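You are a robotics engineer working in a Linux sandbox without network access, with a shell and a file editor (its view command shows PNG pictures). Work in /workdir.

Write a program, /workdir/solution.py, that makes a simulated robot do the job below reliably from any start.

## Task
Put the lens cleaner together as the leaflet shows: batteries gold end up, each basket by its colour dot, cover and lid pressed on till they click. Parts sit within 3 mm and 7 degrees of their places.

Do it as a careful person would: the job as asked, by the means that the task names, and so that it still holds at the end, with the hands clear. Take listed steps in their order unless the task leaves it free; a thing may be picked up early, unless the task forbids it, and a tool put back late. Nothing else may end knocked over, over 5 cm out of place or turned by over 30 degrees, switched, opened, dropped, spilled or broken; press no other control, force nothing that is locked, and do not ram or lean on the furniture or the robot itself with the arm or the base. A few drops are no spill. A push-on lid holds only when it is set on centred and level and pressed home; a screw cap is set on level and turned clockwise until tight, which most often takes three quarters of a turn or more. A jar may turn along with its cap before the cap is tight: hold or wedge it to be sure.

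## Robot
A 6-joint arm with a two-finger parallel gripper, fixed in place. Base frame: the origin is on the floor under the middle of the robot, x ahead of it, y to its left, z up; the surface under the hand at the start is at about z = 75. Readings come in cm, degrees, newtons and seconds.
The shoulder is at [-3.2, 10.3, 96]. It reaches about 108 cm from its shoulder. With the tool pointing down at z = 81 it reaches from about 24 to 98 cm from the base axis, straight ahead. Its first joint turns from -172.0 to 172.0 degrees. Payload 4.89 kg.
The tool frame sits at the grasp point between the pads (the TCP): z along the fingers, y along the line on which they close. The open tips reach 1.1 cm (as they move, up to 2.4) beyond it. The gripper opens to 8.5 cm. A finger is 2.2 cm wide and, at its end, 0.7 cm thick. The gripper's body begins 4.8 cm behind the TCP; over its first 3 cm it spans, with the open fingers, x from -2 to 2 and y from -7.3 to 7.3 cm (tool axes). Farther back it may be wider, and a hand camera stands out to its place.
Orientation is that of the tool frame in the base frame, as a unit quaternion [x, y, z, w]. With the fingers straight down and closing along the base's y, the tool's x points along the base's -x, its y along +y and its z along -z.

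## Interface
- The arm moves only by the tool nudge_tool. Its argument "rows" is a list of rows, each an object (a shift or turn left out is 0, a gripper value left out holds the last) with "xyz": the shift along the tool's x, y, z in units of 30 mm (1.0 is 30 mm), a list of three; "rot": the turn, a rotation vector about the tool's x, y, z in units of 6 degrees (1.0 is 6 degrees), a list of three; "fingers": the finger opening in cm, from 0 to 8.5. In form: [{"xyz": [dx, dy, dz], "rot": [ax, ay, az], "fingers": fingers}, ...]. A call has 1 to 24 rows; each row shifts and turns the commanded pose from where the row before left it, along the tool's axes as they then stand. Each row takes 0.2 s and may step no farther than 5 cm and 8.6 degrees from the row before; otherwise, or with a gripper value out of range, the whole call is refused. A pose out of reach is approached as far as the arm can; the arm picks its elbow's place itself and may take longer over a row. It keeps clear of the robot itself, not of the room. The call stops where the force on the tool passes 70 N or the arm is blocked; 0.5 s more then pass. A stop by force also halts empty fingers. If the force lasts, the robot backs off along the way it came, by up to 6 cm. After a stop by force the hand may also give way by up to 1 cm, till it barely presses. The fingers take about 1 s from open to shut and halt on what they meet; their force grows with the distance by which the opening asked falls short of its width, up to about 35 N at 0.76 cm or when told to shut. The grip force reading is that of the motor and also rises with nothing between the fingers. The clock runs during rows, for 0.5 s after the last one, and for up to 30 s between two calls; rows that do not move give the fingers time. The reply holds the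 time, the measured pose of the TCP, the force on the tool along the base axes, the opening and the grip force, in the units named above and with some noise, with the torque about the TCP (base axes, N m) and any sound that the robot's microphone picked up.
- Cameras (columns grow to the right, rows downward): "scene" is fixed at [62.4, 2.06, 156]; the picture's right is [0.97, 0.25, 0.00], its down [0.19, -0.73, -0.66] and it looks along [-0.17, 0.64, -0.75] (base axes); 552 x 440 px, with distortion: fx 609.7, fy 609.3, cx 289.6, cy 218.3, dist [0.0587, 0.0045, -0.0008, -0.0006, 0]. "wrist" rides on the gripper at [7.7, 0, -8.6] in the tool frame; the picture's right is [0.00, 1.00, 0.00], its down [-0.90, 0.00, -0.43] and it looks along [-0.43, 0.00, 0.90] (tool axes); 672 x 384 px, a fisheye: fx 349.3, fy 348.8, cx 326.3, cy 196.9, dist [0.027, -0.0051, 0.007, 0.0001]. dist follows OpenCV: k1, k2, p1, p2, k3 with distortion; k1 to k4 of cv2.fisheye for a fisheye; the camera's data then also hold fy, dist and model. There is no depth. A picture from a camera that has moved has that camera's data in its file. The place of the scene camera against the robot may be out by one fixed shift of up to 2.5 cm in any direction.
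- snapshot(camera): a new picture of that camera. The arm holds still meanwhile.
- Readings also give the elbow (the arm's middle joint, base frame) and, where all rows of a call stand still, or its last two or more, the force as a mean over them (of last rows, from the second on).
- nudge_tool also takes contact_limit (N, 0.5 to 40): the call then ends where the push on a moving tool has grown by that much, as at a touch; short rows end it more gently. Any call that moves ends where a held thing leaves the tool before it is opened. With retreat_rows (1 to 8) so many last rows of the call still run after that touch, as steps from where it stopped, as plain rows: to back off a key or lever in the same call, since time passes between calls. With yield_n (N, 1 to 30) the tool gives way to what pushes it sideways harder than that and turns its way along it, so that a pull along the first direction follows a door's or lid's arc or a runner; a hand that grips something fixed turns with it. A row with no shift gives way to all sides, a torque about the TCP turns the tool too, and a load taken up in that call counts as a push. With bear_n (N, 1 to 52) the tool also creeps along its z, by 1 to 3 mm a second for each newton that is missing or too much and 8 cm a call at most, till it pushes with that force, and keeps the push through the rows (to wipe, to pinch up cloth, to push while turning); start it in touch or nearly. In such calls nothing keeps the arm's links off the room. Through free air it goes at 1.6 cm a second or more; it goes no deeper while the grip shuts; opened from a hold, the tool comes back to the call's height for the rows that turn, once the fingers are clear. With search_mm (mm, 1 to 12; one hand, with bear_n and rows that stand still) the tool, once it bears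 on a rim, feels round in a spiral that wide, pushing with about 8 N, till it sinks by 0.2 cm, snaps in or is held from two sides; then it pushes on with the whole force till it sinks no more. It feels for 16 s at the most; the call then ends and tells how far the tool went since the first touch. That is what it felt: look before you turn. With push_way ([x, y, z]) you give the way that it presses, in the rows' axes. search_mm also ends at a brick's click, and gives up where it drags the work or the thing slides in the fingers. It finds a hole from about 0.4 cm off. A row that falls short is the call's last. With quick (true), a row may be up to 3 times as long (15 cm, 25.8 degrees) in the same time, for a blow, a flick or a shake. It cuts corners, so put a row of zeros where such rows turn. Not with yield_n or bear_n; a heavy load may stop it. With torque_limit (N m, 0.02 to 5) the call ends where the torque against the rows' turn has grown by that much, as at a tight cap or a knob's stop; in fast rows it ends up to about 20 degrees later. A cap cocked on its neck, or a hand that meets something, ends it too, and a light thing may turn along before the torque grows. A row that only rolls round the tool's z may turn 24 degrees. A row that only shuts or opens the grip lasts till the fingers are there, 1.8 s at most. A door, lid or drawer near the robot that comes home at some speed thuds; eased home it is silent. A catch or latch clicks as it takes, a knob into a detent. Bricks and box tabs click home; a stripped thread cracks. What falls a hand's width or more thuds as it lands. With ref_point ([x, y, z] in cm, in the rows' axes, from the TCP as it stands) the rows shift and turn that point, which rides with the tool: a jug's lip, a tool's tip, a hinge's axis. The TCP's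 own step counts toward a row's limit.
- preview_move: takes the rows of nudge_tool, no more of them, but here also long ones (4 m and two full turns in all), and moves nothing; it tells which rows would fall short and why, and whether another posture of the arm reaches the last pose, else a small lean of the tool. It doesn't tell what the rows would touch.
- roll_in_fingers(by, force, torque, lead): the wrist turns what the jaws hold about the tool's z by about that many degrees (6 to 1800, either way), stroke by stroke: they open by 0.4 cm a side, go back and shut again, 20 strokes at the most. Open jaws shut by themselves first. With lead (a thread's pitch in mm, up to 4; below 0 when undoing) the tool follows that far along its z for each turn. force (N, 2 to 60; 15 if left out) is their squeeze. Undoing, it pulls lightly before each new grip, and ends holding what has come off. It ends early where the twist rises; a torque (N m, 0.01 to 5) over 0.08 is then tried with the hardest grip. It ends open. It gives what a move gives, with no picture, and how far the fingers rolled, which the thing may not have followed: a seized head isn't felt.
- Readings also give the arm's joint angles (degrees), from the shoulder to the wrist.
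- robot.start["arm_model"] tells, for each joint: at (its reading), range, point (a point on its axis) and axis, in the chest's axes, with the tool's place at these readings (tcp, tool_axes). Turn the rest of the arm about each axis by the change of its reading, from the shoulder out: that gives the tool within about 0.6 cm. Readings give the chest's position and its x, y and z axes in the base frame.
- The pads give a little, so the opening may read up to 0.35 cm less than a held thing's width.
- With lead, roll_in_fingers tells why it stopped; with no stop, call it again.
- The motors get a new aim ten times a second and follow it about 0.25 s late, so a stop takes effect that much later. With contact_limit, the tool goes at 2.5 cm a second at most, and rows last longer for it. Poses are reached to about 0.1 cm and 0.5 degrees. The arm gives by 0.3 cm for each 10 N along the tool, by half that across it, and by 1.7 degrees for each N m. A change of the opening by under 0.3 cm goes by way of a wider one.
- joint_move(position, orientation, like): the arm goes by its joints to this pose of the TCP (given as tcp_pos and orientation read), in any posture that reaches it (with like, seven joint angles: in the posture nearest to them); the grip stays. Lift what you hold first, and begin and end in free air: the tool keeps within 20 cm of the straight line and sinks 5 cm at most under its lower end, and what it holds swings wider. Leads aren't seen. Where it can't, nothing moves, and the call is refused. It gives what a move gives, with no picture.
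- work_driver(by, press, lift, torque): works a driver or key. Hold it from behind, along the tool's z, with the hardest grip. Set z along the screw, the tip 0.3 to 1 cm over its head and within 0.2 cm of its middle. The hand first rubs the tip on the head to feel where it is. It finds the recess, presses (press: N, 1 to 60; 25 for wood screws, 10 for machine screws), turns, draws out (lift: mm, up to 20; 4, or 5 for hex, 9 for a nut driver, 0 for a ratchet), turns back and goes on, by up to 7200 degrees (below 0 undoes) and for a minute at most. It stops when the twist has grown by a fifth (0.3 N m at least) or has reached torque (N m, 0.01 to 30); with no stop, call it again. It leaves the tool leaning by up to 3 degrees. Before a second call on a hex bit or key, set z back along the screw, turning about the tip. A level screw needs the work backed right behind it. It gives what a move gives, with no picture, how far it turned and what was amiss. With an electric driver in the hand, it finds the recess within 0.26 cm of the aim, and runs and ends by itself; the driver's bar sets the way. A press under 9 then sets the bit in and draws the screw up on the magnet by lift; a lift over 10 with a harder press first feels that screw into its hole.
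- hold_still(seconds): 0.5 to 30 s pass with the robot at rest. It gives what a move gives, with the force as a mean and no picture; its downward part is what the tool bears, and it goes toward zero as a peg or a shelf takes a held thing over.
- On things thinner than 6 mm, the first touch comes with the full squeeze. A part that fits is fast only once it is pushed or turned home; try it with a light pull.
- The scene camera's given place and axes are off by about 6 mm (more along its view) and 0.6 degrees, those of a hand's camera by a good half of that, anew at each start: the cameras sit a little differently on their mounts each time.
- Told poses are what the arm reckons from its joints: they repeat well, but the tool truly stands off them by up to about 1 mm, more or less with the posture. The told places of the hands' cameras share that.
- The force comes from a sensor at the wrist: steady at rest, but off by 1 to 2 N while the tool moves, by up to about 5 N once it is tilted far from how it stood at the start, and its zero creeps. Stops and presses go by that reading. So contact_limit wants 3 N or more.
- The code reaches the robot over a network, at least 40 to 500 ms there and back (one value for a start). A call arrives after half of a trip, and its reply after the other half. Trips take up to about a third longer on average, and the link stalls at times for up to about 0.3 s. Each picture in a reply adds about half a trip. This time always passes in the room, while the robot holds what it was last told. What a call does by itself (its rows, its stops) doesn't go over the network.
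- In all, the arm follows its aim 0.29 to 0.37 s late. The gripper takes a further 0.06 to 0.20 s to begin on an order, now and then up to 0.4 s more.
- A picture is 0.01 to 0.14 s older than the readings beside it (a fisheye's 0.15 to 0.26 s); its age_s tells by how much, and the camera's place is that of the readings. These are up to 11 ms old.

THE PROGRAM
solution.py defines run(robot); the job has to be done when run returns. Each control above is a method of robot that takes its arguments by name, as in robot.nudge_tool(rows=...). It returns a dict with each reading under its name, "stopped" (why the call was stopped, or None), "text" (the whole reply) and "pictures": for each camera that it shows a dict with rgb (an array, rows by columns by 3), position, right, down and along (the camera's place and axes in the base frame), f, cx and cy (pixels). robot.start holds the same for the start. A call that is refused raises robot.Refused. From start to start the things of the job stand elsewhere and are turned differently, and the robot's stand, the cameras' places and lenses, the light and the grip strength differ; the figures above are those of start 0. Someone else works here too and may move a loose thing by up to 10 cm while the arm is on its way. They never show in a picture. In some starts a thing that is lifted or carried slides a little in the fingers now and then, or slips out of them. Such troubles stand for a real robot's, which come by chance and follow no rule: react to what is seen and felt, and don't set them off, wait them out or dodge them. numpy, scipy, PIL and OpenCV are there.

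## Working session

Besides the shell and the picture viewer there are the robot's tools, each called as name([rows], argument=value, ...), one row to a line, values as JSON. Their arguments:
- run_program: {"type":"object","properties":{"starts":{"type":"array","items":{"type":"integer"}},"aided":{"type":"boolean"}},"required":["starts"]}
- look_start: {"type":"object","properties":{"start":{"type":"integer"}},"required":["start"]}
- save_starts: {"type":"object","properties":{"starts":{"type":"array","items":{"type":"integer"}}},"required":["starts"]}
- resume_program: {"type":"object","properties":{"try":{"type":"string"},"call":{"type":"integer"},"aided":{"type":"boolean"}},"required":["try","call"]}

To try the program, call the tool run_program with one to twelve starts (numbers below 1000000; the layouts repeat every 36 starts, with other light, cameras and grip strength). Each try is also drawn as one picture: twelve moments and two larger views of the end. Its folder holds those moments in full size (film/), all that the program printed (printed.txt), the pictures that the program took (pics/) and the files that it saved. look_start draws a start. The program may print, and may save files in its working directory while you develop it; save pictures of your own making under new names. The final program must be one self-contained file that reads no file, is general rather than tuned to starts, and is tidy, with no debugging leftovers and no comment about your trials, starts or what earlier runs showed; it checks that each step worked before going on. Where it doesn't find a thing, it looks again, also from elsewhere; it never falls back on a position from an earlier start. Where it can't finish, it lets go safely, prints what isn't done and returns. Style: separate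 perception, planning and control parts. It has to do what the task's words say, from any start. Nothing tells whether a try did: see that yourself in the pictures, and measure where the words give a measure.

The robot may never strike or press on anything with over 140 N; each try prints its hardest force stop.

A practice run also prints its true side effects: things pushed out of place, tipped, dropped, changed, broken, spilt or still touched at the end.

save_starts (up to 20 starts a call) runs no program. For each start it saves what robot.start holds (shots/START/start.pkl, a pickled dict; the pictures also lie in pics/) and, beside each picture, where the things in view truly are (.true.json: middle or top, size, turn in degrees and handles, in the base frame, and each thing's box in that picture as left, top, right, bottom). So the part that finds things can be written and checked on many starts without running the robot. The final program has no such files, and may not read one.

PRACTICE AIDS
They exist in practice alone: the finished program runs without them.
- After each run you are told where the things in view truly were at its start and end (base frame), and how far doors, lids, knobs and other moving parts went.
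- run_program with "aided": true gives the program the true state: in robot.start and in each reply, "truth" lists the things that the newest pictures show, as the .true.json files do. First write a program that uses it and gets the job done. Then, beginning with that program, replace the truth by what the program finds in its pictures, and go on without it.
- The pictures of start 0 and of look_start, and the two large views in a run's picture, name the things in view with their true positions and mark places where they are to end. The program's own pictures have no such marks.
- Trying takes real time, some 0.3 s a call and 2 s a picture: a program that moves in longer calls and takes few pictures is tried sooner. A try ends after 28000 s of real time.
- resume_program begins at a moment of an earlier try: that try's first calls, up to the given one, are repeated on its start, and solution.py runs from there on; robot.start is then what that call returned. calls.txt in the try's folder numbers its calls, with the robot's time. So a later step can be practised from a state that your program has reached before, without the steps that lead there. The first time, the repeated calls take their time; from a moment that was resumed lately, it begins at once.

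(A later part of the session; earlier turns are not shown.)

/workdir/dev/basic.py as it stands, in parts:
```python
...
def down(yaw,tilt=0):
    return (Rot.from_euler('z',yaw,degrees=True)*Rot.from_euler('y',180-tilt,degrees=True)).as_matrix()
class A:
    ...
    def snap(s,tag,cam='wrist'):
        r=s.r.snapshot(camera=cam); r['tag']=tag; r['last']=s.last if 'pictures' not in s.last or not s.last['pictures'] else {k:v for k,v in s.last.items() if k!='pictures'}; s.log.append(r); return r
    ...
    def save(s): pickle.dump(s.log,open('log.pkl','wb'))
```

View /workdir/dev/a.png

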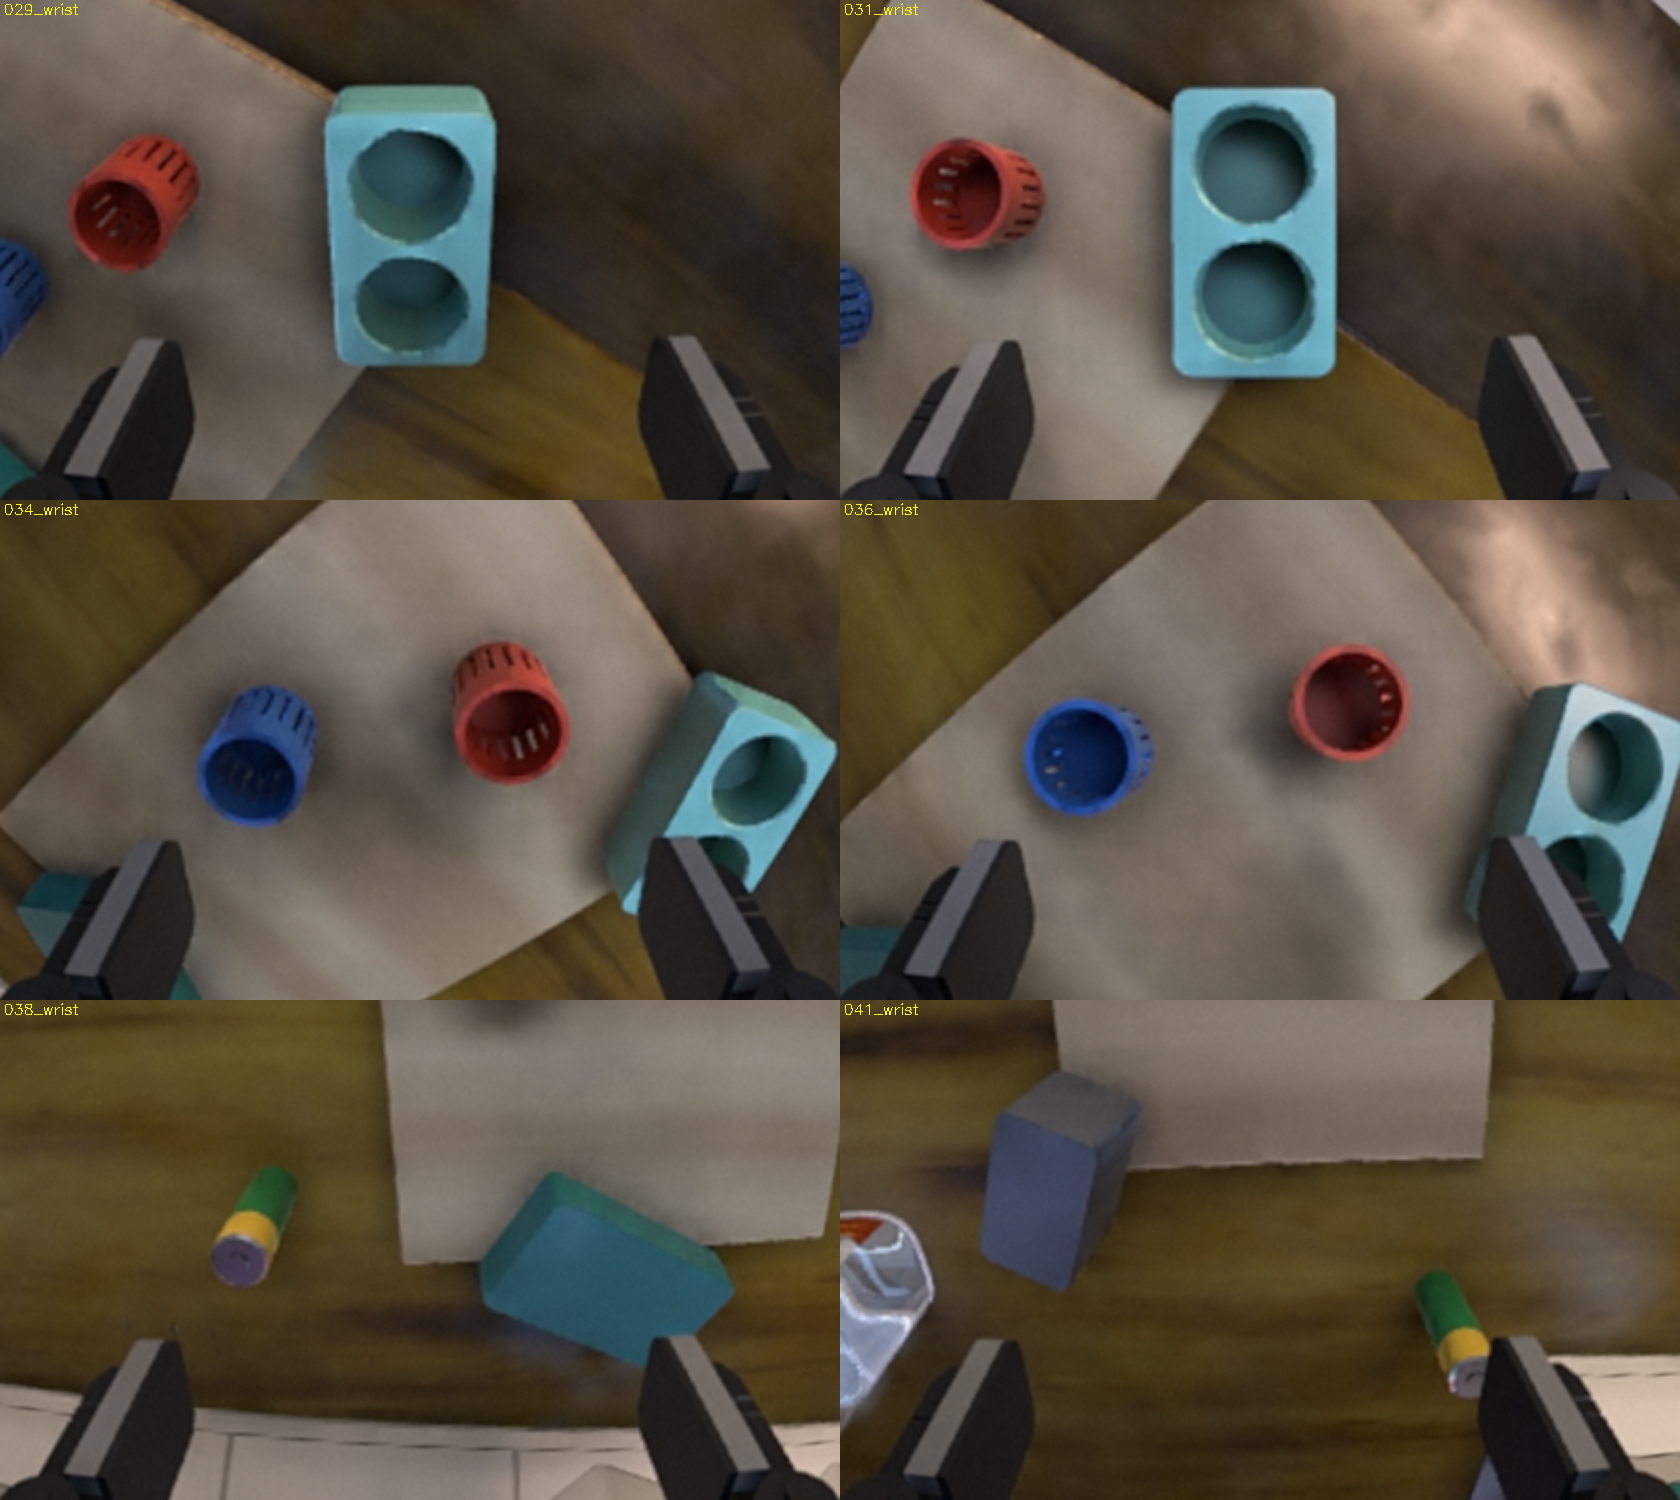

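View /workdir/dev/b.png

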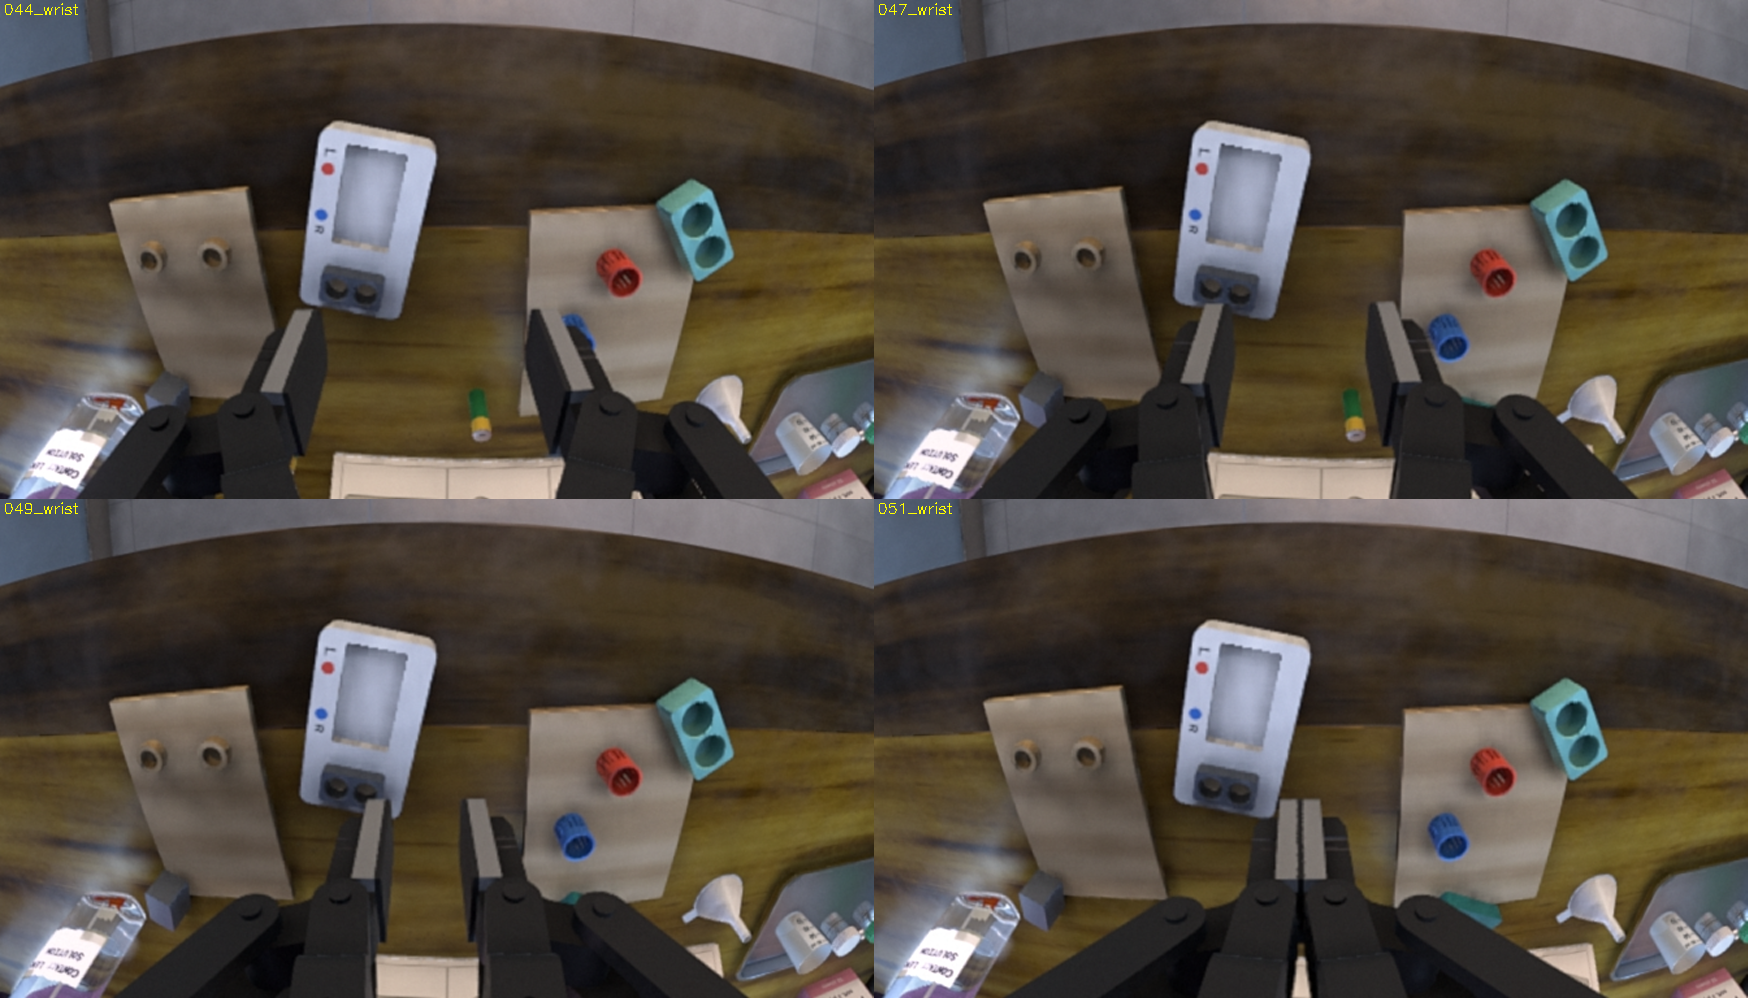

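View /workdir/runs/004_start0/film.png

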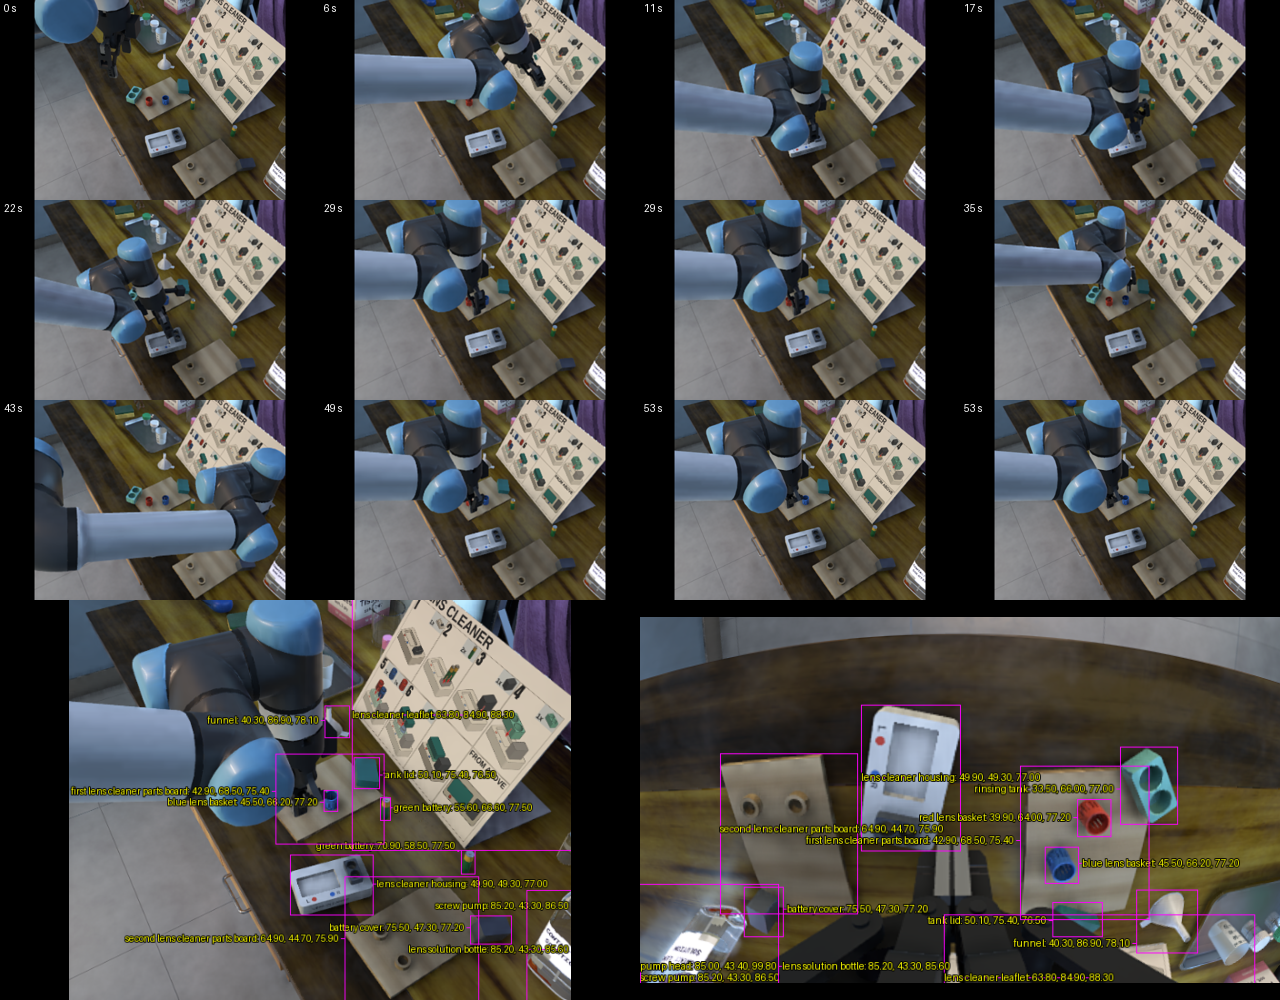

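```bash
cd /workdir && cat > dev/meas.py <<'E'
import pickle,numpy as np,cv2
from scipy.spatial.transform import Rotation as Rot
from scipy.optimize import least_squares
from scipy.ndimage import map_coordinates,gaussian_filter1d
def proj(c,P,d):
    R=np.c_[c['right'],c['down'],c['along']]
    X=((P-c['position'])@R-d[3:6])@Rot.from_rotvec(d[:3]).as_matrix()
    r=np.hypot(X[:,0],X[:,1])+1e-12;t=np.arctan2(r,X[:,2]);k=c['dist']
    td=t*(1+k[0]*t**2+k[1]*t**4+k[2]*t**6+k[3]*t**8)
    return np.c_[c['cx']+c['f']*td*X[:,0]/r,c['cy']+c['fy']*td*X[:,1]/r]
def loop(cx,cy,hx,hy,r,z,ns=(10,6),nc=3):
    P=[];N=[]
    for q in range(4):
        sx,sy=[(1,1),(-1,1),(-1,-1),(1,-1)][q]
        for a in (np.arange(nc)+.5)/nc*np.pi/2+q*np.pi/2:
            n=np.array([np.cos(a),np.sin(a)]);P.append([sx*(hx-r)+r*n[0],sy*(hy-r)+r*n[1]]);N.append(n)
    for s in(1,-1):
        for u in (np.arange(ns[0])+.5)/max(ns[0],1)*2-1: P.append([u*(hx-r),s*hy]);N.append([0,s])
        for u in (np.arange(ns[1])+.5)/max(ns[1],1)*2-1: P.append([s*hx,u*(hy-r)]);N.append([s,0])
    P=np.array(P)+[cx,cy];N=np.array(N,float)
    return np.c_[P,np.full(len(P),z)],np.c_[N,0*N[:,0]]
def circ(x,y,r,z): return loop(x,y,r,r,r,z,(0,0),5)
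def edges(im,uv,n,rng):
    s=np.arange(-rng-2,rng+2.01,.25)
    q=uv[:,None]+s[None,:,None]*n[:,None]
    tn=np.c_[-n[:,1],n[:,0]]
    v=sum(np.stack([map_coordinates(im[...,k],[q[...,1]+o*tn[:,1:],q[...,0]+o*tn[:,:1]],order=1,mode='nearest') for k in range(3)],-1) for o in(-1,0,1))/3
    g=np.linalg.norm(gaussian_filter1d(v,2.5,axis=1,order=1),axis=2)*4
    pk=(g>=np.roll(g,1,1))&(g>np.roll(g,-1,1))&(abs(s)<=rng)
    sc=pk*g*np.exp(-.5*(s/rng*1.3)**2);i=sc.argmax(1).clip(1,len(s)-2);a=np.arange(len(i))
    o=s[i]+.125*(g[a,i-1]-g[a,i+1])/(g[a,i-1]-2*g[a,i]+g[a,i+1]-1e-9)
    return uv+o[:,None]*n,sc.max(1)
def fit(views,model,g,pose,d,free,freed=True,rngs=(12,8,5,3,2,2),gam=1,fixpose=(),out=None):
    names=list(free)
    ims=[255*(v['rgb']/255.)**gam for v in views]
    x=np.r_[pose,d,[g[k] for k in names]];x0=x.copy()
    def pts(x):
        gg=dict(g);gg.update(zip(names,x[12:]))
        L=model(gg);R=Rot.from_rotvec(x[3:6]).as_matrix()
        return np.vstack([l[0][0] for l in L])@R.T+x[:3],np.vstack([l[0][1] for l in L])@R.T,np.concatenate([[l[1]]*len(l[0][0]) for l in L]),R[:,2]
    for rng in rngs:
        P,N,K,z=pts(x);M=[]
        for v,im in zip(views,ims):
            uv=proj(v,P,x[6:12]);t=proj(v,P+.01*np.cross(z,N),x[6:12])-uv;n=np.c_[t[:,1],-t[:,0]];n/=np.linalg.norm(n,axis=1)[:,None]
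            e=v['position']-P;e/=np.linalg.norm(e,axis=1)[:,None];f=(e*N).sum(1)
            ok=(K=='t')|((K=='b')&(f>.1))|((K=='i')&(f<-.15))
            ok&=~((uv[:,1]>240)&(abs(uv[:,0]-326)>105))
            q,w=edges(im,uv,n,rng);ok&=w>3;M.append((ok,q[ok],n[ok]))
        def res(x):
            P=pts(x)[0]
            r=[((proj(v,P[m[0]],x[6:12])-m[1])*m[2]).sum(1) for v,m in zip(views,M)]
            return np.concatenate(r+[(x[6:12]-x0[6:12])*(np.array([30,30,30,.5,.5,.5]) if freed else 1e4)]+[(x[list(fixpose)]-x0[list(fixpose)])*1e4])
        s=least_squares(res,x,loss='soft_l1' if rng>3 else 'cauchy',f_scale=.4,x_scale='jac');x=s.x
    print('med',np.median(abs(s.fun)).round(3),'pose',x[:3].round(3),np.degrees(x[3:6]).round(2),'d',np.degrees(x[6:9]).round(3),x[9:12].round(3),{k:round(float(a),3) for k,a in zip(names,x[12:])})
    if out:
        o=[];P=pts(x)[0]
        for v,m in zip(views,M):
            im=cv2.resize(v['rgb'][...,::-1],None,fx=2,fy=2,interpolation=cv2.INTER_CUBIC)
            for u in proj(v,P[m[0]],x[6:12]): cv2.circle(im,tuple(np.round(u*2+.5).astype(int)),1,(0,255,255),-1)
            o.append(im[100:680,340:980])
        while len(o)%3:o.append(o[0]*0)
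        cv2.imwrite(out,np.vstack([np.hstack(o[i:i+3]) for i in range(0,len(o),3)]))
    gg=dict(g);gg.update(zip(names,x[12:]));return x[:6],x[6:12],gg
def H(g):
    return [(loop(0,0,g['hx'],g['hy'],g['r'],g['z'],(20,12)),'t'),(loop(0,0,g['hx'],g['hy'],g['r'],g['z0']),'b'),
     (loop(g['px'],g['py'],g['phx'],g['phy'],.1,g['z'],(12,8),0),'t'),(loop(g['px'],g['py'],g['phx'],g['phy'],.1,g['pz'],(8,6),0),'i'),
     (loop(g['bx'],g['by'],g['bhx'],g['bhy'],g['br'],g['bz'],(4,8),2),'t'),(loop(g['bx'],g['by'],g['bhx'],g['bhy'],g['br'],g['z'],(4,8),2),'b'),
     (circ(g['cx'],g['cy']+g['cd'],g['cr'],g['bz']),'t'),(circ(g['cx'],g['cy']-g['cd'],g['cr'],g['bz']),'t'),
     (circ(g['rx'],g['dy'],g['dr'],g['z']),'t'),(circ(g['ux'],g['dy'],g['dr'],g['z']),'t')]
def TK(g):
    return [(loop(0,0,g['hx'],g['hy'],g['r'],g['z']),'t'),(loop(0,0,g['hx'],g['hy'],g['r'],0),'b')]+[(circ(s*g['w'],0,g['wr'],z),k) for s in(1,-1) for z,k in((g['z'],'t'),)]
if __name__=='__main__':
    for s in range(0,36,5):
        d=pickle.load(open(f'shots/{s}/start.pkl','rb'));c=d['pictures']['wrist'];R=Rot.from_quat(d['orientation']).as_matrix()
        print((R.T@(c['position']-d['tcp_pos'])).round(2),(R.T@c['along']).round(3),c['cx'],c['cy'],c['dist'],d['pictures']['scene']['dist'])
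    L=pickle.load(open('runs/004_start0/log.pkl','rb'))
    V=lambda t:[l['pictures']['wrist'] for l in L if l['tag']==t]
    g=dict(hx=6.1,hy=3.5,r=.8,z=2.8,z0=0,px=-2,py=0,phx=3.3,phy=1.9,pz=1.9,bx=4,by=0,bhx=1.1,bhy=2.05,br=.3,bz=4,cx=4,cy=0,cd=.95,cr=.8,rx=-3.5,ux=-.5,dy=-2.7,dr=.4)
    p=np.array([49.9,49.3,75,0,0,np.radians(32)])
    p,d,g=fit(V('H'),H,g,p,np.zeros(6),['z'],fixpose=(3,4))
    for gam in (1,2.2):
        p,d,g=fit(V('H'),H,g,p,d,[k for k in g if k!='bz'],rngs=(5,3,2,2),out='dev/a.png',gam=gam)
        fit(V('tank'),TK,dict(hx=3.2,hy=1.8,r=.4,z=2.4,w=1.5,wr=1.3),np.array([33.5,66,75.8,0,0,np.radians(81)]),d,['hx','hy','r','z','w','wr'],False,gam=gam)
E
python3 dev/meas.py
```

```text
[ 7.6  -0.02 -8.62] [-0.428  0.001  0.904] 326.3 196.9 [ 0.027  -0.0051  0.007   0.0001] [ 0.0587  0.0045 -0.0008 -0.0006  0.    ]
[ 7.65  0.   -8.6 ] [-0.431 -0.001  0.902] 326.3 196.9 [ 0.027  -0.0051  0.007   0.0001] [ 0.0587  0.0045 -0.0008 -0.0006  0.    ]
[ 7.75 -0.04 -8.58] [-0.431 -0.002  0.902] 326.3 196.9 [ 0.027  -0.0051  0.007   0.0001] [ 0.0587  0.0045 -0.0008 -0.0006  0.    ]
[ 7.7   0.05 -8.59] [-0.431  0.001  0.903] 326.3 196.9 [ 0.027  -0.0051  0.007   0.0001] [ 0.0587  0.0045 -0.0008 -0.0006  0.    ]
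[ 7.63 -0.01 -8.59] [-0.43  -0.     0.903] 326.3 196.9 [ 0.027  -0.0051  0.007   0.0001] [ 0.0587  0.0045 -0.0008 -0.0006  0.    ]
[ 7.65 -0.08 -8.57] [-0.431  0.001  0.902] 326.3 196.9 [ 0.027  -0.0051  0.007   0.0001] [ 0.0587  0.0045 -0.0008 -0.0006  0.    ]
[ 7.64 -0.05 -8.59] [-0.431  0.001  0.902] 326.3 196.9 [ 0.027  -0.0051  0.007   0.0001] [ 0.0587  0.0045 -0.0008 -0.0006  0.    ]
[ 7.54  0.01 -8.4 ] [-0.43   0.001  0.903] 326.3 196.9 [ 0.027  -0.0051  0.007   0.0001] [ 0.0587  0.0045 -0.0008 -0.0006  0.    ]
med 0.52 pose [49.946 49.14  74.897] [-0.   -0.71 32.38] d [ 0.109 -0.243  0.407] [ 0.058  0.116 -0.536] {'z': 2.83}
med 0.232 pose [50.032 49.232 74.885] [-0.3   0.28 31.46] d [-0.285 -0.195  1.199] [ 0.047 -0.001 -0.268] {'hx': 6.081, 'hy': 3.488, 'r': 0.73, 'z': 2.816, 'z0': 0.224, 'px': -2.12, 'py': -0.003, 'phx': 3.228, 'phy': 1.84, 'pz': 2.037, 'bx': 3.759, 'by': -0.006, 'bhx': 1.079, 'bhy': 2.038, 'br': 0.302, 'cx': 3.721, 'cy': -0.007, 'cd': 0.943, 'cr': 0.766, 'rx': -3.615, 'ux': -0.625, 'dy': -2.701, 'dr': 0.382}
med 0.244 pose [33.6   66.004 75.599] [ 0.58 -0.74 79.94] d [-0.285 -0.195  1.199] [ 0.047 -0.001 -0.268] {'hx': 3.183, 'hy': 1.797, 'r': 0.42, 'z': 2.494, 'w': 1.493, 'wr': 1.291}
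med 0.21 pose [50.031 49.234 74.878] [-0.3   0.28 31.52] d [-0.264 -0.184  1.141] [ 0.044  0.006 -0.246] {'hx': 6.053, 'hy': 3.461, 'r': 0.711, 'z': 2.82, 'z0': 0.206, 'px': -2.12, 'py': -0.006, 'phx': 3.236, 'phy': 1.848, 'pz': 2.011, 'bx': 3.758, 'by': -0.01, 'bhx': 1.086, 'bhy': 2.047, 'br': 0.309, 'cx': 3.713, 'cy': -0.006, 'cd': 0.939, 'cr': 0.783, 'rx': -3.611, 'ux': -0.624, 'dy': -2.7, 'dr': 0.397}
med 0.243 pose [33.615 66.003 75.603] [ 0.27 -1.18 80.03] d [-0.264 -0.184  1.141] [ 0.044  0.006 -0.246] {'hx': 3.159, 'hy': 1.772, 'r': 0.394, 'z': 2.488, 'w': 1.487, 'wr': 1.308}
```

View /workdir/dev/a.png

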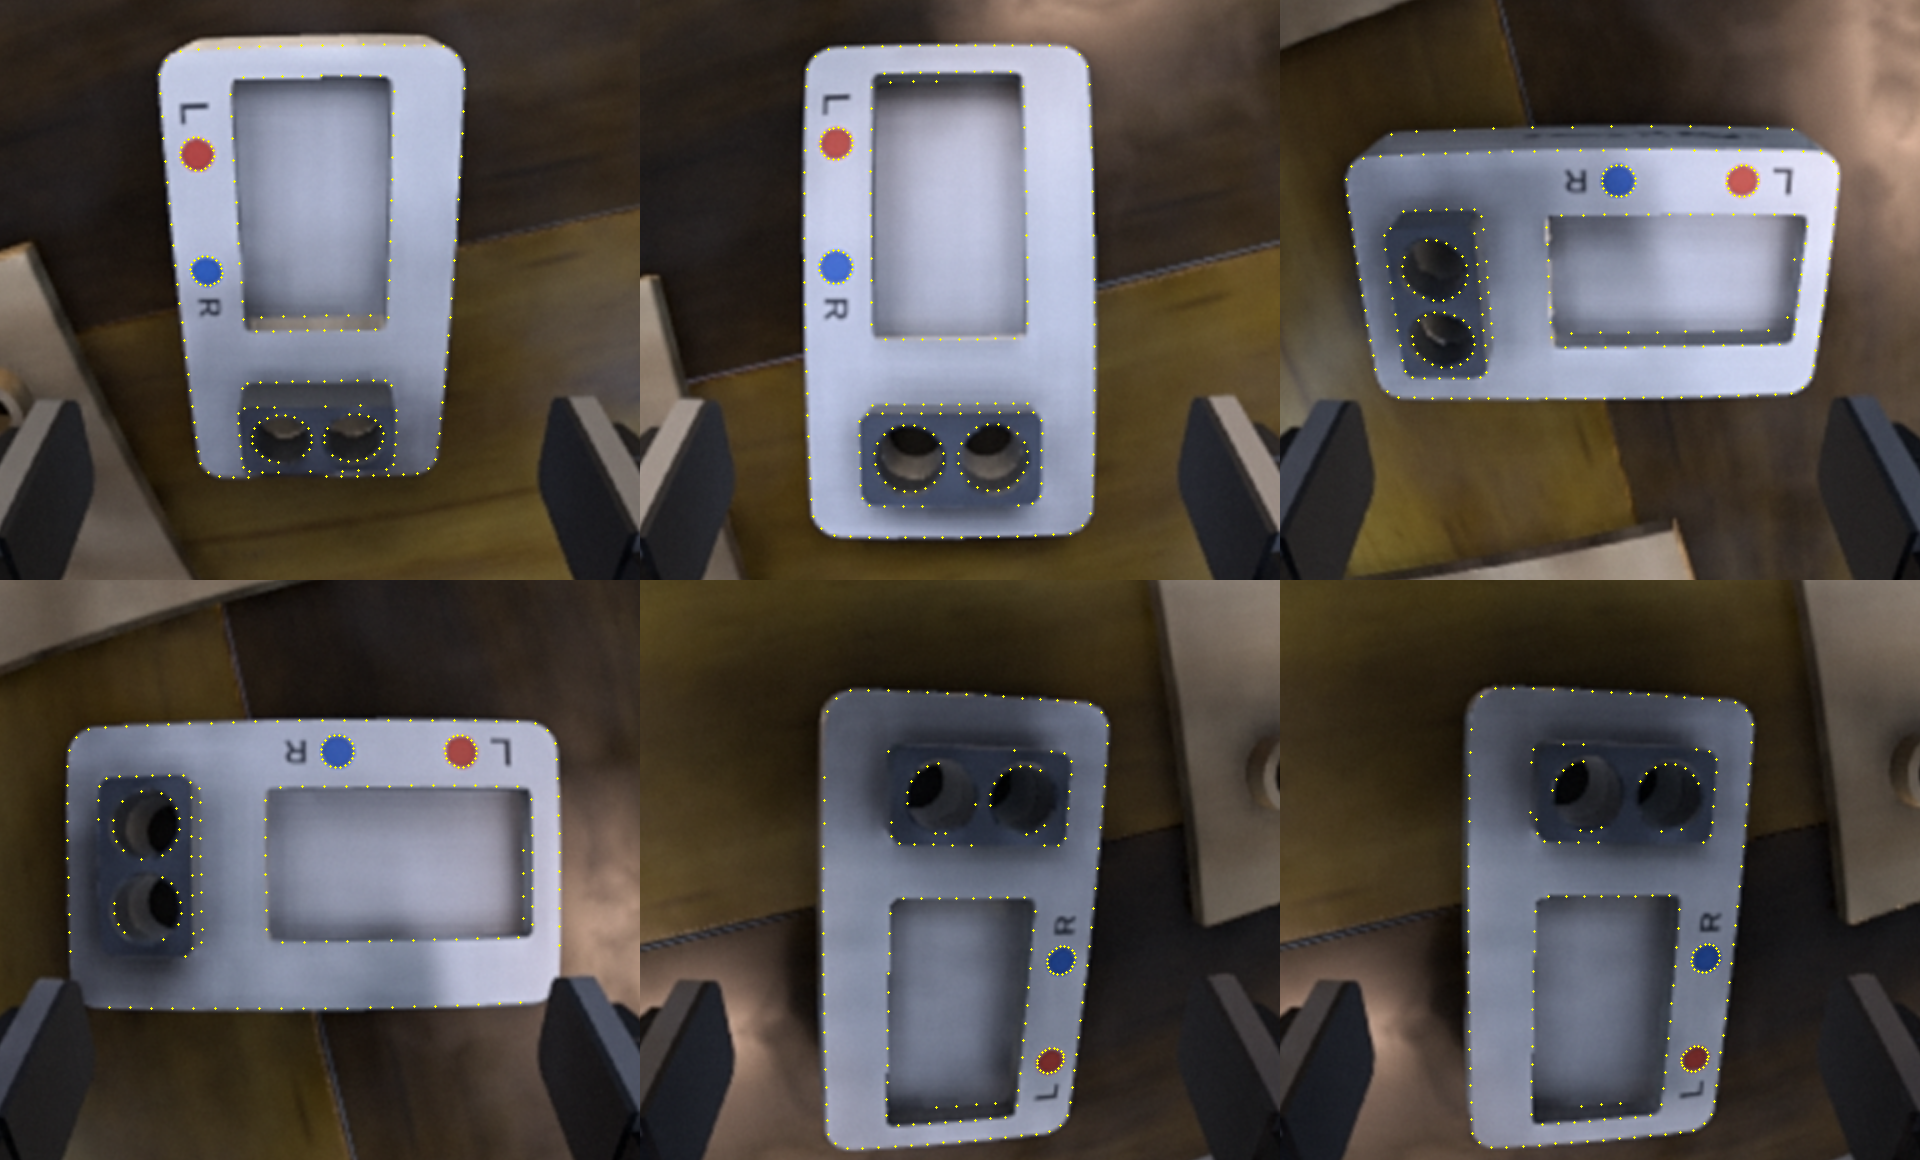

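```bash
cd /workdir && cat > dev/t1.py <<'E'
import pickle,numpy as np
from scipy.spatial.transform import Rotation as Rot
np.set_printoptions(suppress=True,linewidth=200)
L=pickle.load(open('runs/004_start0/log.pkl','rb'))
m=pickle.load(open('shots/0/start.pkl','rb'))['arm_model']
def fk(q):
    R=np.eye(3);t=np.zeros(3)
    for a,p,d in zip(m['axis'],m['point'],np.array(q)-m['at']):
        r=Rot.from_rotvec(np.array(a)*np.radians(d)).as_matrix();p=np.array(p)
        t=t+R@(p-r@p);R=R@r
    return R@m['tcp']+t+[0,0,96],R@np.array(m['tool_axes']).T
for l in L[:-1]:
    c=l['pictures']['wrist'];d=l['last'];R=Rot.from_quat(d['orientation']).as_matrix()
    Rc=np.c_[c['right'],c['down'],c['along']]
    p,Rk=fk(d['joint angles'])
    print(l['tag'],c['position'],d['tcp_pos'],(R.T@(c['position']-d['tcp_pos'])).round(3),Rot.from_matrix(R.T@Rc).as_euler('ZXY',degrees=True).round(2),c['age_s'],(p-d['tcp_pos']).round(2),d['joint angles'])
E
python3 dev/t1.py
```

```text
over [ 39.62  44.45 113.58] [44.97, 49.95, 105.01] [ 7.659 -0.051 -8.582] [ 90.03 -25.37   0.09] 0.227 [ 0.03 -0.05 -0.01] [39.7, 18.3, 0.0, 82.2, 100.5, 89.8, -5.5]
leaf [ 60.4   46.7  102.56] [67.82, 54.1, 97.97] [ 7.618 -0.011 -8.535] [ 90.06 -25.61  -0.11] 0.248 [ 0.03 -0.   -0.02] [30.0, 36.4, 0.0, 75.0, 135.3, 84.0, -13.5]
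leaf [ 52.51  54.62 102.45] [59.97, 62.11, 97.95] [ 7.649 -0.082 -8.572] [ 90.15 -25.5    0.12] 0.238 [ 0.01 -0.02  0.03] [39.0, 36.5, 0.0, 75.3, 137.0, 87.9, -5.4]
leaf [ 44.78  62.2  102.6 ] [52.24, 69.75, 98.09] [ 7.715 -0.067 -8.571] [ 90.13 -25.47   0.14] 0.24 [-0.04 -0.    0.01] [47.5, 38.6, 0.0, 71.4, 135.0, 90.8, 2.5]
H [43.76 45.36 93.26] [50.24, 49.38, 84.73] [ 7.635 -0.035 -8.522] [ 90.11 -25.42   0.1 ] 0.235 [-0.09  0.04 -0.05] [36.6, 32.9, 0.0, 92.6, 125.3, 90.1, 4.8]
H [49.94 49.22 93.95] [52.61, 51.04, 82.91] [ 7.605 -0.1   -8.63 ] [ 89.99 -25.37   0.13] 0.247 [ 0.01 -0.02  0.  ] [35.8, 49.7, 0.0, 61.9, 86.5, 88.3, 3.2]
H [53.91 43.08 93.42] [49.78, 49.59, 84.86] [ 7.724 -0.047 -8.546] [ 90.16 -25.54   0.15] 0.239 [ 0.03 -0.   -0.02] [36.9, 32.6, 0.0, 92.9, 125.5, 90.1, -85.2]
H [49.98 49.26 94.  ] [48.19, 52.08, 82.96] [ 7.71  -0.053 -8.578] [ 90.17 -25.54   0.17] 0.238 [ 0.01  0.03 -0.02] [48.0, 40.4, 0.0, 84.2, 117.4, 114.1, -72.5]
H [52.67 55.63 93.54] [49.18, 50.5, 83.81] [ 7.699  0.01  -8.596] [ 90.03 -25.52  -0.08] 0.243 [ 0.01 -0.01  0.01] [42.8, 32.9, 0.0, 99.6, 142.7, 103.6, -175.3]
H [52.56 55.7  93.52] [49.04, 50.61, 83.8] [ 7.695  0.045 -8.577] [ 89.97 -25.49  -0.07] 0.233 [-0.03  0.03  0.02] [43.0, 32.9, 0.0, 99.6, 142.7, 103.6, -175.1]
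tank [32.45 59.01 91.83] [33.59, 66.66, 83.25] [ 7.71  -0.037 -8.602] [ 90.22 -25.48   0.12] 0.249 [0.03 0.   0.  ] [56.8, 40.6, 0.0, 81.5, 122.2, 90.0, -24.4]
tank [33.54 65.83 93.  ] [34.04, 69.11, 81.97] [ 7.663 -0.051 -8.599] [ 90.05 -25.45   0.09] 0.238 [ 0.05 -0.05  0.05] [60.4, 58.9, 0.0, 45.9, 81.3, 98.8, -18.8]
baskets [43.27 58.03 91.83] [41.89, 65.65, 83.27] [ 7.733 -0.052 -8.57 ] [ 90.15 -25.47   0.05] 0.247 [ 0.03 -0.02 -0.02] [51.0, 43.8, 0.0, 75.6, 119.5, 90.0, -49.0]
baskets [42.08 64.81 92.97] [41.43, 68.12, 81.98] [ 7.687 -0.064 -8.548] [ 89.98 -25.51   0.16] 0.259 [-0.05  0.03  0.03] [57.6, 59.9, 0.0, 45.0, 85.8, 106.2, -39.4]
lid [47.37 64.27 94.12] [52.71, 69.69, 85.5] [ 7.66  -0.087 -8.574] [ 90.04 -25.56   0.14] 0.246 [ 0.04 -0.04 -0.02] [47.0, 55.7, 0.0, 49.4, 104.8, 90.2, 2.0]
cov [67.29 46.31 94.05] [72.66, 51.79, 85.48] [ 7.666 -0.044 -8.576] [ 90.06 -25.53   0.06] 0.249 [0.04 0.04 0.12] [28.7, 56.3, 0.0, 48.2, 104.7, 89.9, -16.5]
w6 [ 39.75  44.38 103.5 ] [45.1, 49.87, 94.94] [ 7.659 -0.065 -8.566] [ 90.05 -25.54   0.05] 0.248 [ 0.06 -0.04 -0.03] [39.6, 22.4, 0.0, 92.0, 114.5, 89.9, -5.5]
w4 [ 39.75  44.38 103.5 ] [45.1, 49.87, 94.94] [ 7.659 -0.065 -8.566] [ 90.05 -25.54   0.05] 0.238 [ 0.06 -0.04 -0.03] [39.6, 22.4, 0.0, 92.0, 114.5, 89.9, -5.5]
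w2 [ 39.75  44.38 103.5 ] [45.1, 49.87, 94.94] [ 7.659 -0.065 -8.566] [ 90.06 -25.54   0.05] 0.247 [ 0.06 -0.04 -0.03] [39.6, 22.4, 0.0, 92.0, 114.5, 89.9, -5.5]
w0 [ 39.76  44.38 103.5 ] [45.1, 49.87, 94.94] [ 7.652 -0.072 -8.566] [ 90.06 -25.54   0.05] 0.247 [ 0.06 -0.04 -0.03] [39.6, 22.4, 0.0, 92.0, 114.5, 89.9, -5.5]
```

```bash
cd /workdir && cat dev/basic.py > solution.py; cat >> solution.py <<'E'
np.set_printoptions(suppress=True,linewidth=200)
def run(robot):
    a=A(robot)
    C=[a.p,a.R]
    def rep(tag):
        print(tag,'err',(a.p-C[0]).round(3),Rot.from_matrix(C[1].T@a.R).as_rotvec(degrees=True).round(2),a.last['time_s'])
    def cam():
        c=a.snap('x')['pictures']['wrist'];Rc=np.c_[c['right'],c['down'],c['along']]
        a.log[-1]['cmd']=list(C)
        print('    cam/tcp',(a.R.T@(c['position']-a.p)).round(3),Rot.from_matrix(a.R.T@Rc).as_euler('ZXY',degrees=True).round(2),'cam/cmd',(C[1].T@(c['position']-C[0])).round(3),Rot.from_matrix(C[1].T@Rc).as_euler('ZXY',degrees=True).round(2))
    def go(p,R):
        p=np.array(p,float);p0,R0=C
        rv=Rot.from_matrix(R0.T@R).as_rotvec(degrees=True)
        n=int(max(1,np.ceil(np.linalg.norm(p-p0)/4.5),np.ceil(np.linalg.norm(rv)/8)))
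        rows=[];Rc=R0
        for i in range(n):
            rows.append({'xyz':list(Rc.T@(p-p0)/n/3),'rot':list(rv/n/6)});Rc=Rc@Rot.from_rotvec(rv/n,degrees=True).as_matrix()
        a.last=robot.nudge_tool(rows=rows);C[:]=[p,R];rep('go')
    H=np.array([49.9,49.3,78])
    for yaw,tilt,d in ((0,0,22),(45,0,19),(100,-20,18),(120,10,18),(-30,0,18)):
        R=down(yaw,tilt);go(H-R@(np.array([7.7,0,-8.6])+d*np.array([-0.43,0,0.903])),R);cam()
        a.last=robot.hold_still(seconds=0.5);rep('  hold')
        a.last=robot.hold_still(seconds=1);rep('  hold');cam()
    for dx in (.05,.05,.05,-.05,-.05,-.05,.3,-.3):
        go(C[0]+[dx,0,0],C[1])
    print(robot.preview_move(rows=[{'xyz':[-5,0,0]},{'xyz':[-15,0,0]}]))
    print(robot.preview_move(rows=[{'xyz':[-1,0,0]}]))
    a.save()
E
```

```text
(no output)
```

run_program(starts=[0], aided=true)

```text
start 0: the program ran to its end; ended at 38 s after 35 calls; force stops 0; side effects: none; picture: runs/005_start0/film.png
truly, at the start (base frame, cm): lens cleaner housing middle [49.9, 49.3, 77.0], turned 32.0 degrees; green battery middle [55.6, 66.6, 77.5], turned -50.0 degrees; green battery middle [70.9, 58.5, 77.5], turned -150.0 degrees; rinsing tank middle [33.5, 66.0, 77.0], turned 81.0 degrees; red lens basket middle [39.9, 64.0, 77.2], turned -11.0 degrees; blue lens basket middle [45.5, 66.2, 77.2], turned -42.0 degrees; battery cover middle [75.5, 47.3, 77.2], turned 115.0 degrees; tank lid middle [50.1, 75.4, 76.5], turned -73.0 degrees; first lens cleaner parts board middle [42.9, 68.5, 75.4], turned -42.0 degrees; second lens cleaner parts board middle [64.9, 44.7, 75.9], turned -43.0 degrees
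truly, at the end (base frame, cm): lens cleaner housing middle [49.9, 49.3, 77.0], turned 32.0 degrees; green battery middle [55.6, 66.6, 77.5], turned -50.0 degrees; green battery middle [70.9, 58.5, 77.5], turned -150.0 degrees; rinsing tank middle [33.5, 66.0, 77.0], turned 81.0 degrees; red lens basket middle [39.9, 64.0, 77.2], turned -11.0 degrees; blue lens basket middle [45.5, 66.2, 77.2], turned -42.0 degrees; battery cover middle [75.5, 47.3, 77.2], turned 115.0 degrees; tank lid middle [50.1, 75.4, 76.5], turned -73.0 degrees; second lens cleaner parts board middle [64.9, 44.7, 75.9], turned -43.0 degrees; first lens cleaner parts board middle [42.9, 68.5, 75.4], turned -42.0 degrees; lens solution bottle middle [85.2, 43.3, 85.6], turned -38.0 degrees; screw pump middle [85.2, 43.3, 86.5], turned -38.0 degrees; lens cleaner leaflet middle [63.8, 84.9, 88.3], turned -49.0 degrees; blue flip lid middle [87.2, 65.4, 83.7], turned to -0.0 degrees (shut 0.0, open 150.0); bottle cap middle [87.2, 65.4, 82.4], turned -35.0 degrees; blue-capped travel bottle middle [87.2, 65.4, 79.0], turned -35.0 degrees
truly, parts that move: blue flip lid turns from 0 (shut) to 150 (open) degrees: -0 at the start, -0 to -0 on the way, -0 at the end
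 'bottle cap', 'centre': [87.2, 65.4, 82.4], 'size': [2.3, 2.3, 2.0], 'yaw': -35.0, 'tilt': 0, 'foot_top_z': [81.4, 83.4]}], 'pictures': {}}
{'stopped': None, 'text': 'every row is in reach', 'every row is in reach': '', 'truth': [{'name': 'lens cleaner housing', 'centre': [49.9, 49.3, 77.0], 'size': [12.2, 7.0, 4.0], 'yaw': 32.0, 'tilt': 0, 'foot_top_z': [75.0, 79.0]}, {'name': 'green battery', 'centre': [55.6, 66.6, 77.5], 'size': [1.4, 1.4, 5.0], 'yaw': -50.0, 'tilt': 0, 'foot_top_z': [75.0, 80.0]}, {'name': 'green battery', 'centre': [70.9, 58.5, 77.5], 'size': [1.4, 1.4, 5.0], 'yaw': -150.0, 'tilt': 0, 'foot_top_z': [75.0, 80.0]}, {'name': 'rinsing tank', 'centre': [33.5, 66.0, 77.0], 'size': [6.4, 3.6, 2.4], 'yaw': 81.0, 'tilt': 0, 'foot_top_z': [75.8, 78.2]}, {'name': 'red lens basket', 'centre': [39.9, 64.0, 77.2], 'size': [2.5, 2.5, 2.8], 'yaw': -11.0, 'tilt': 0, 'foot_top_z': [75.8, 78.6]}, {'name': 'blue lens basket', 'centre': [45.5, 66.2, 77.2], 'size': [2.5, 2.5, 2.8], 'yaw': -42.0, 'tilt': 0, 'foot_top_z': [75.8, 78.6]}, {'name': 'battery cover', 'centre': [75.5, 47.3, 77.2], 'size': [2.8, 4.7, 3.2], 'yaw': 115.0, 'tilt': 14, 'foot_top_z': [75.0, 79.3]}, {'name': 'tank lid', 'centre': [50.1, 75.4, 76.5], 'size': [6.9, 4.1, 1.7], 'yaw': -73.0, 'tilt': 12, 'foot_top_z': [75.0, 78.1]}, {'name': 'second lens cleaner parts board', 'centre': [64.9, 44.7, 75.9], 'size': [12.0, 19.0, 1.8], 'yaw': -43.0, 'tilt': 0, 'foot_top_z': [75.0, 76.8]}, {'name': 'first lens cleaner parts board', 'centre': [42.9, 68.5, 75.4], 'size': [14.0, 19.0, 0.8], 'yaw': -42.0, 'tilt': 0, 'foot_top_z': [75.0, 75.8]}, {'name': 'lens solution bottle', 'centre': [85.2, 43.3, 85.6], 'size': [8.2, 4.3, 21.2], 'yaw': -38.0, 'tilt': 0, 'foot_top_z': [75.0, 96.2]}, {'name': 'screw pump', 'centre':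 [85.2, 43.3, 86.5], 'size': [3.1, 3.1, 21.6], 'yaw': -38.0, 'tilt': 0, 'foot_top_z': [75.7, 97.3]}, {'name': 'lens cleaner leaflet', 'centre': [63.8, 84.9, 88.3], 'size': [42.0, 19.3, 26.5], 'yaw': -49.0, 'tilt': 0, 'foot_top_z': [75.0, 101.5]}, {'name': 'funnel', 'centre': [40.3, 86.9, 78.1], 'size': [7.2, 5.7, 6.3], 'yaw': -5.0, 'tilt': 180, 'foot_top_z': [75.0, 81.3]}, {'name': 'blue flip lid', 'centre': [87.2, 65.4, 83.7], 'moves': 'turns', 'axis': [-0.82, 0.57, 0.0], 'pivot': [87.9, 66.4, 83.4], 'now': -0.0, 'shut_open': [0.0, 150.0]}, {'name': 'bottle cap', 'centre': [87.2, 65.4, 82.4], 'size': [2.3, 2.3, 2.0], 'yaw': -35.0, 'tilt': 0, 'foot_top_z': [81.4, 83.4]}], 'pictures': {}}
```

```bash
cd /workdir && cut -c1-400 runs/005_start0/printed.txt | head -34
```

```text
go err [-0.02  -0.02  -0.016] [0.   0.11 0.  ] 1.9
    cam/tcp [ 7.657 -0.02  -8.585] [ 90.06 -25.54   0.05] cam/cmd [ 7.66  -0.04  -8.584] [ 90.06 -25.43   0.05]
  hold err [-0.04  -0.01   0.004] [ 0.   -0.11  0.  ] 3.4
  hold err [-0.04  -0.01   0.004] [ 0.   -0.11  0.  ] 5.1
    cam/tcp [ 7.623 -0.02  -8.595] [ 90.07 -25.35   0.07] cam/cmd [ 7.68  -0.03  -8.584] [ 90.07 -25.46   0.07]
go err [-0.008 -0.008 -0.017] [-0.09  0.21 -0.03] 7.3
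    cam/tcp [ 7.647 -0.047 -8.592] [ 89.86 -25.51   0.06] cam/cmd [ 7.626 -0.064 -8.603] [ 89.87 -25.3    0.15]
  hold err [-0.028  0.012  0.033] [-0.04  0.11 -0.18] 8.8
  hold err [-0.028  0.012  0.033] [-0.04  0.11 -0.03] 10.5
    cam/tcp [ 7.638 -0.075 -8.566] [ 89.94 -25.41   0.1 ] cam/cmd [ 7.633 -0.057 -8.613] [ 89.93 -25.3    0.15]
go err [-0.002 -0.011  0.044] [-0.2  -0.15  0.08] 13.2
    cam/tcp [ 7.69  -0.031 -8.568] [ 90.08 -25.5    0.08] cam/cmd [ 7.738 -0.046 -8.585] [ 90.26 -25.66   0.3 ]
  hold err [-0.002 -0.011  0.034] [-0.16 -0.06  0.25] 14.7
  hold err [-0.002 -0.011  0.024] [-0.16 -0.06  0.25] 16.4
    cam/tcp [ 7.708 -0.051 -8.576] [ 89.98 -25.62   0.13] cam/cmd [ 7.736 -0.036 -8.586] [ 90.31 -25.68   0.3 ]
go err [-0.034 -0.005  0.069] [ 0.31 -0.25  0.01] 18.4
    cam/tcp [ 7.729 -0.05  -8.593] [ 90.12 -25.52   0.13] cam/cmd [ 7.742  0.029 -8.625] [ 89.98 -25.78  -0.21]
  hold err [-0.034  0.005  0.049] [ 0.22 -0.19  0.11] 19.9
  hold err [-0.034 -0.005  0.059] [ 0.22 -0.19  0.11] 21.6
    cam/tcp [ 7.737 -0.051 -8.594] [ 90.01 -25.56   0.08] cam/cmd [ 7.742  0.029 -8.625] [ 90.02 -25.75  -0.17]
go err [-0.055 -0.06  -0.014] [ 0.11 -0.03  0.27] 26.4
    cam/tcp [ 7.597 -0.007 -8.604] [ 89.95 -25.36   0.04] cam/cmd [ 7.619 -0.034 -8.586] [ 90.17 -25.39  -0.08]
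  hold err [-0.045 -0.05   0.006] [0.   0.   0.13] 27.9
  hold err [-0.045 -0.05   0.006] [0.   0.   0.13] 29.6
    cam/tcp [ 7.605  0.015 -8.59 ] [ 89.99 -25.39  -0.05] cam/cmd [ 7.619 -0.034 -8.596] [ 90.11 -25.39  -0.05]
go err [-0.095 -0.05   0.006] [0.   0.   0.13] 30.9
go err [-0.035 -0.04  -0.024] [0.   0.   0.13] 31.9
go err [-0.085 -0.04  -0.014] [0.   0.   0.13] 32.9
go err [-0.035 -0.04  -0.014] [0.   0.   0.13] 33.8
go err [ 0.015 -0.04  -0.014] [0.   0.   0.13] 34.8
go err [-0.035 -0.08   0.016] [0.   0.   0.13] 35.8
go err [-0.035 -0.06  -0.044] [ 0.11 -0.03  0.13] 36.8
go err [-0.025 -0.06  -0.004] [0.   0.   0.13] 37.7
{'stopped': None, 'text': 'would fall short: row 2 (row 2: joint 3 at its end (1 is at the shoulder); short by 8.1 cm and 0.0 degrees; no clear posture reaches the last pose from here)', 'would fall short': 'row 2 (row 2: joint 3 at its end (1 is at the shoulder); short by 8.1 cm and 0.0 degrees; no clear posture reaches the last pose from here)', 'truth': [{'name': 'lens cleaner housing', 'centre
```

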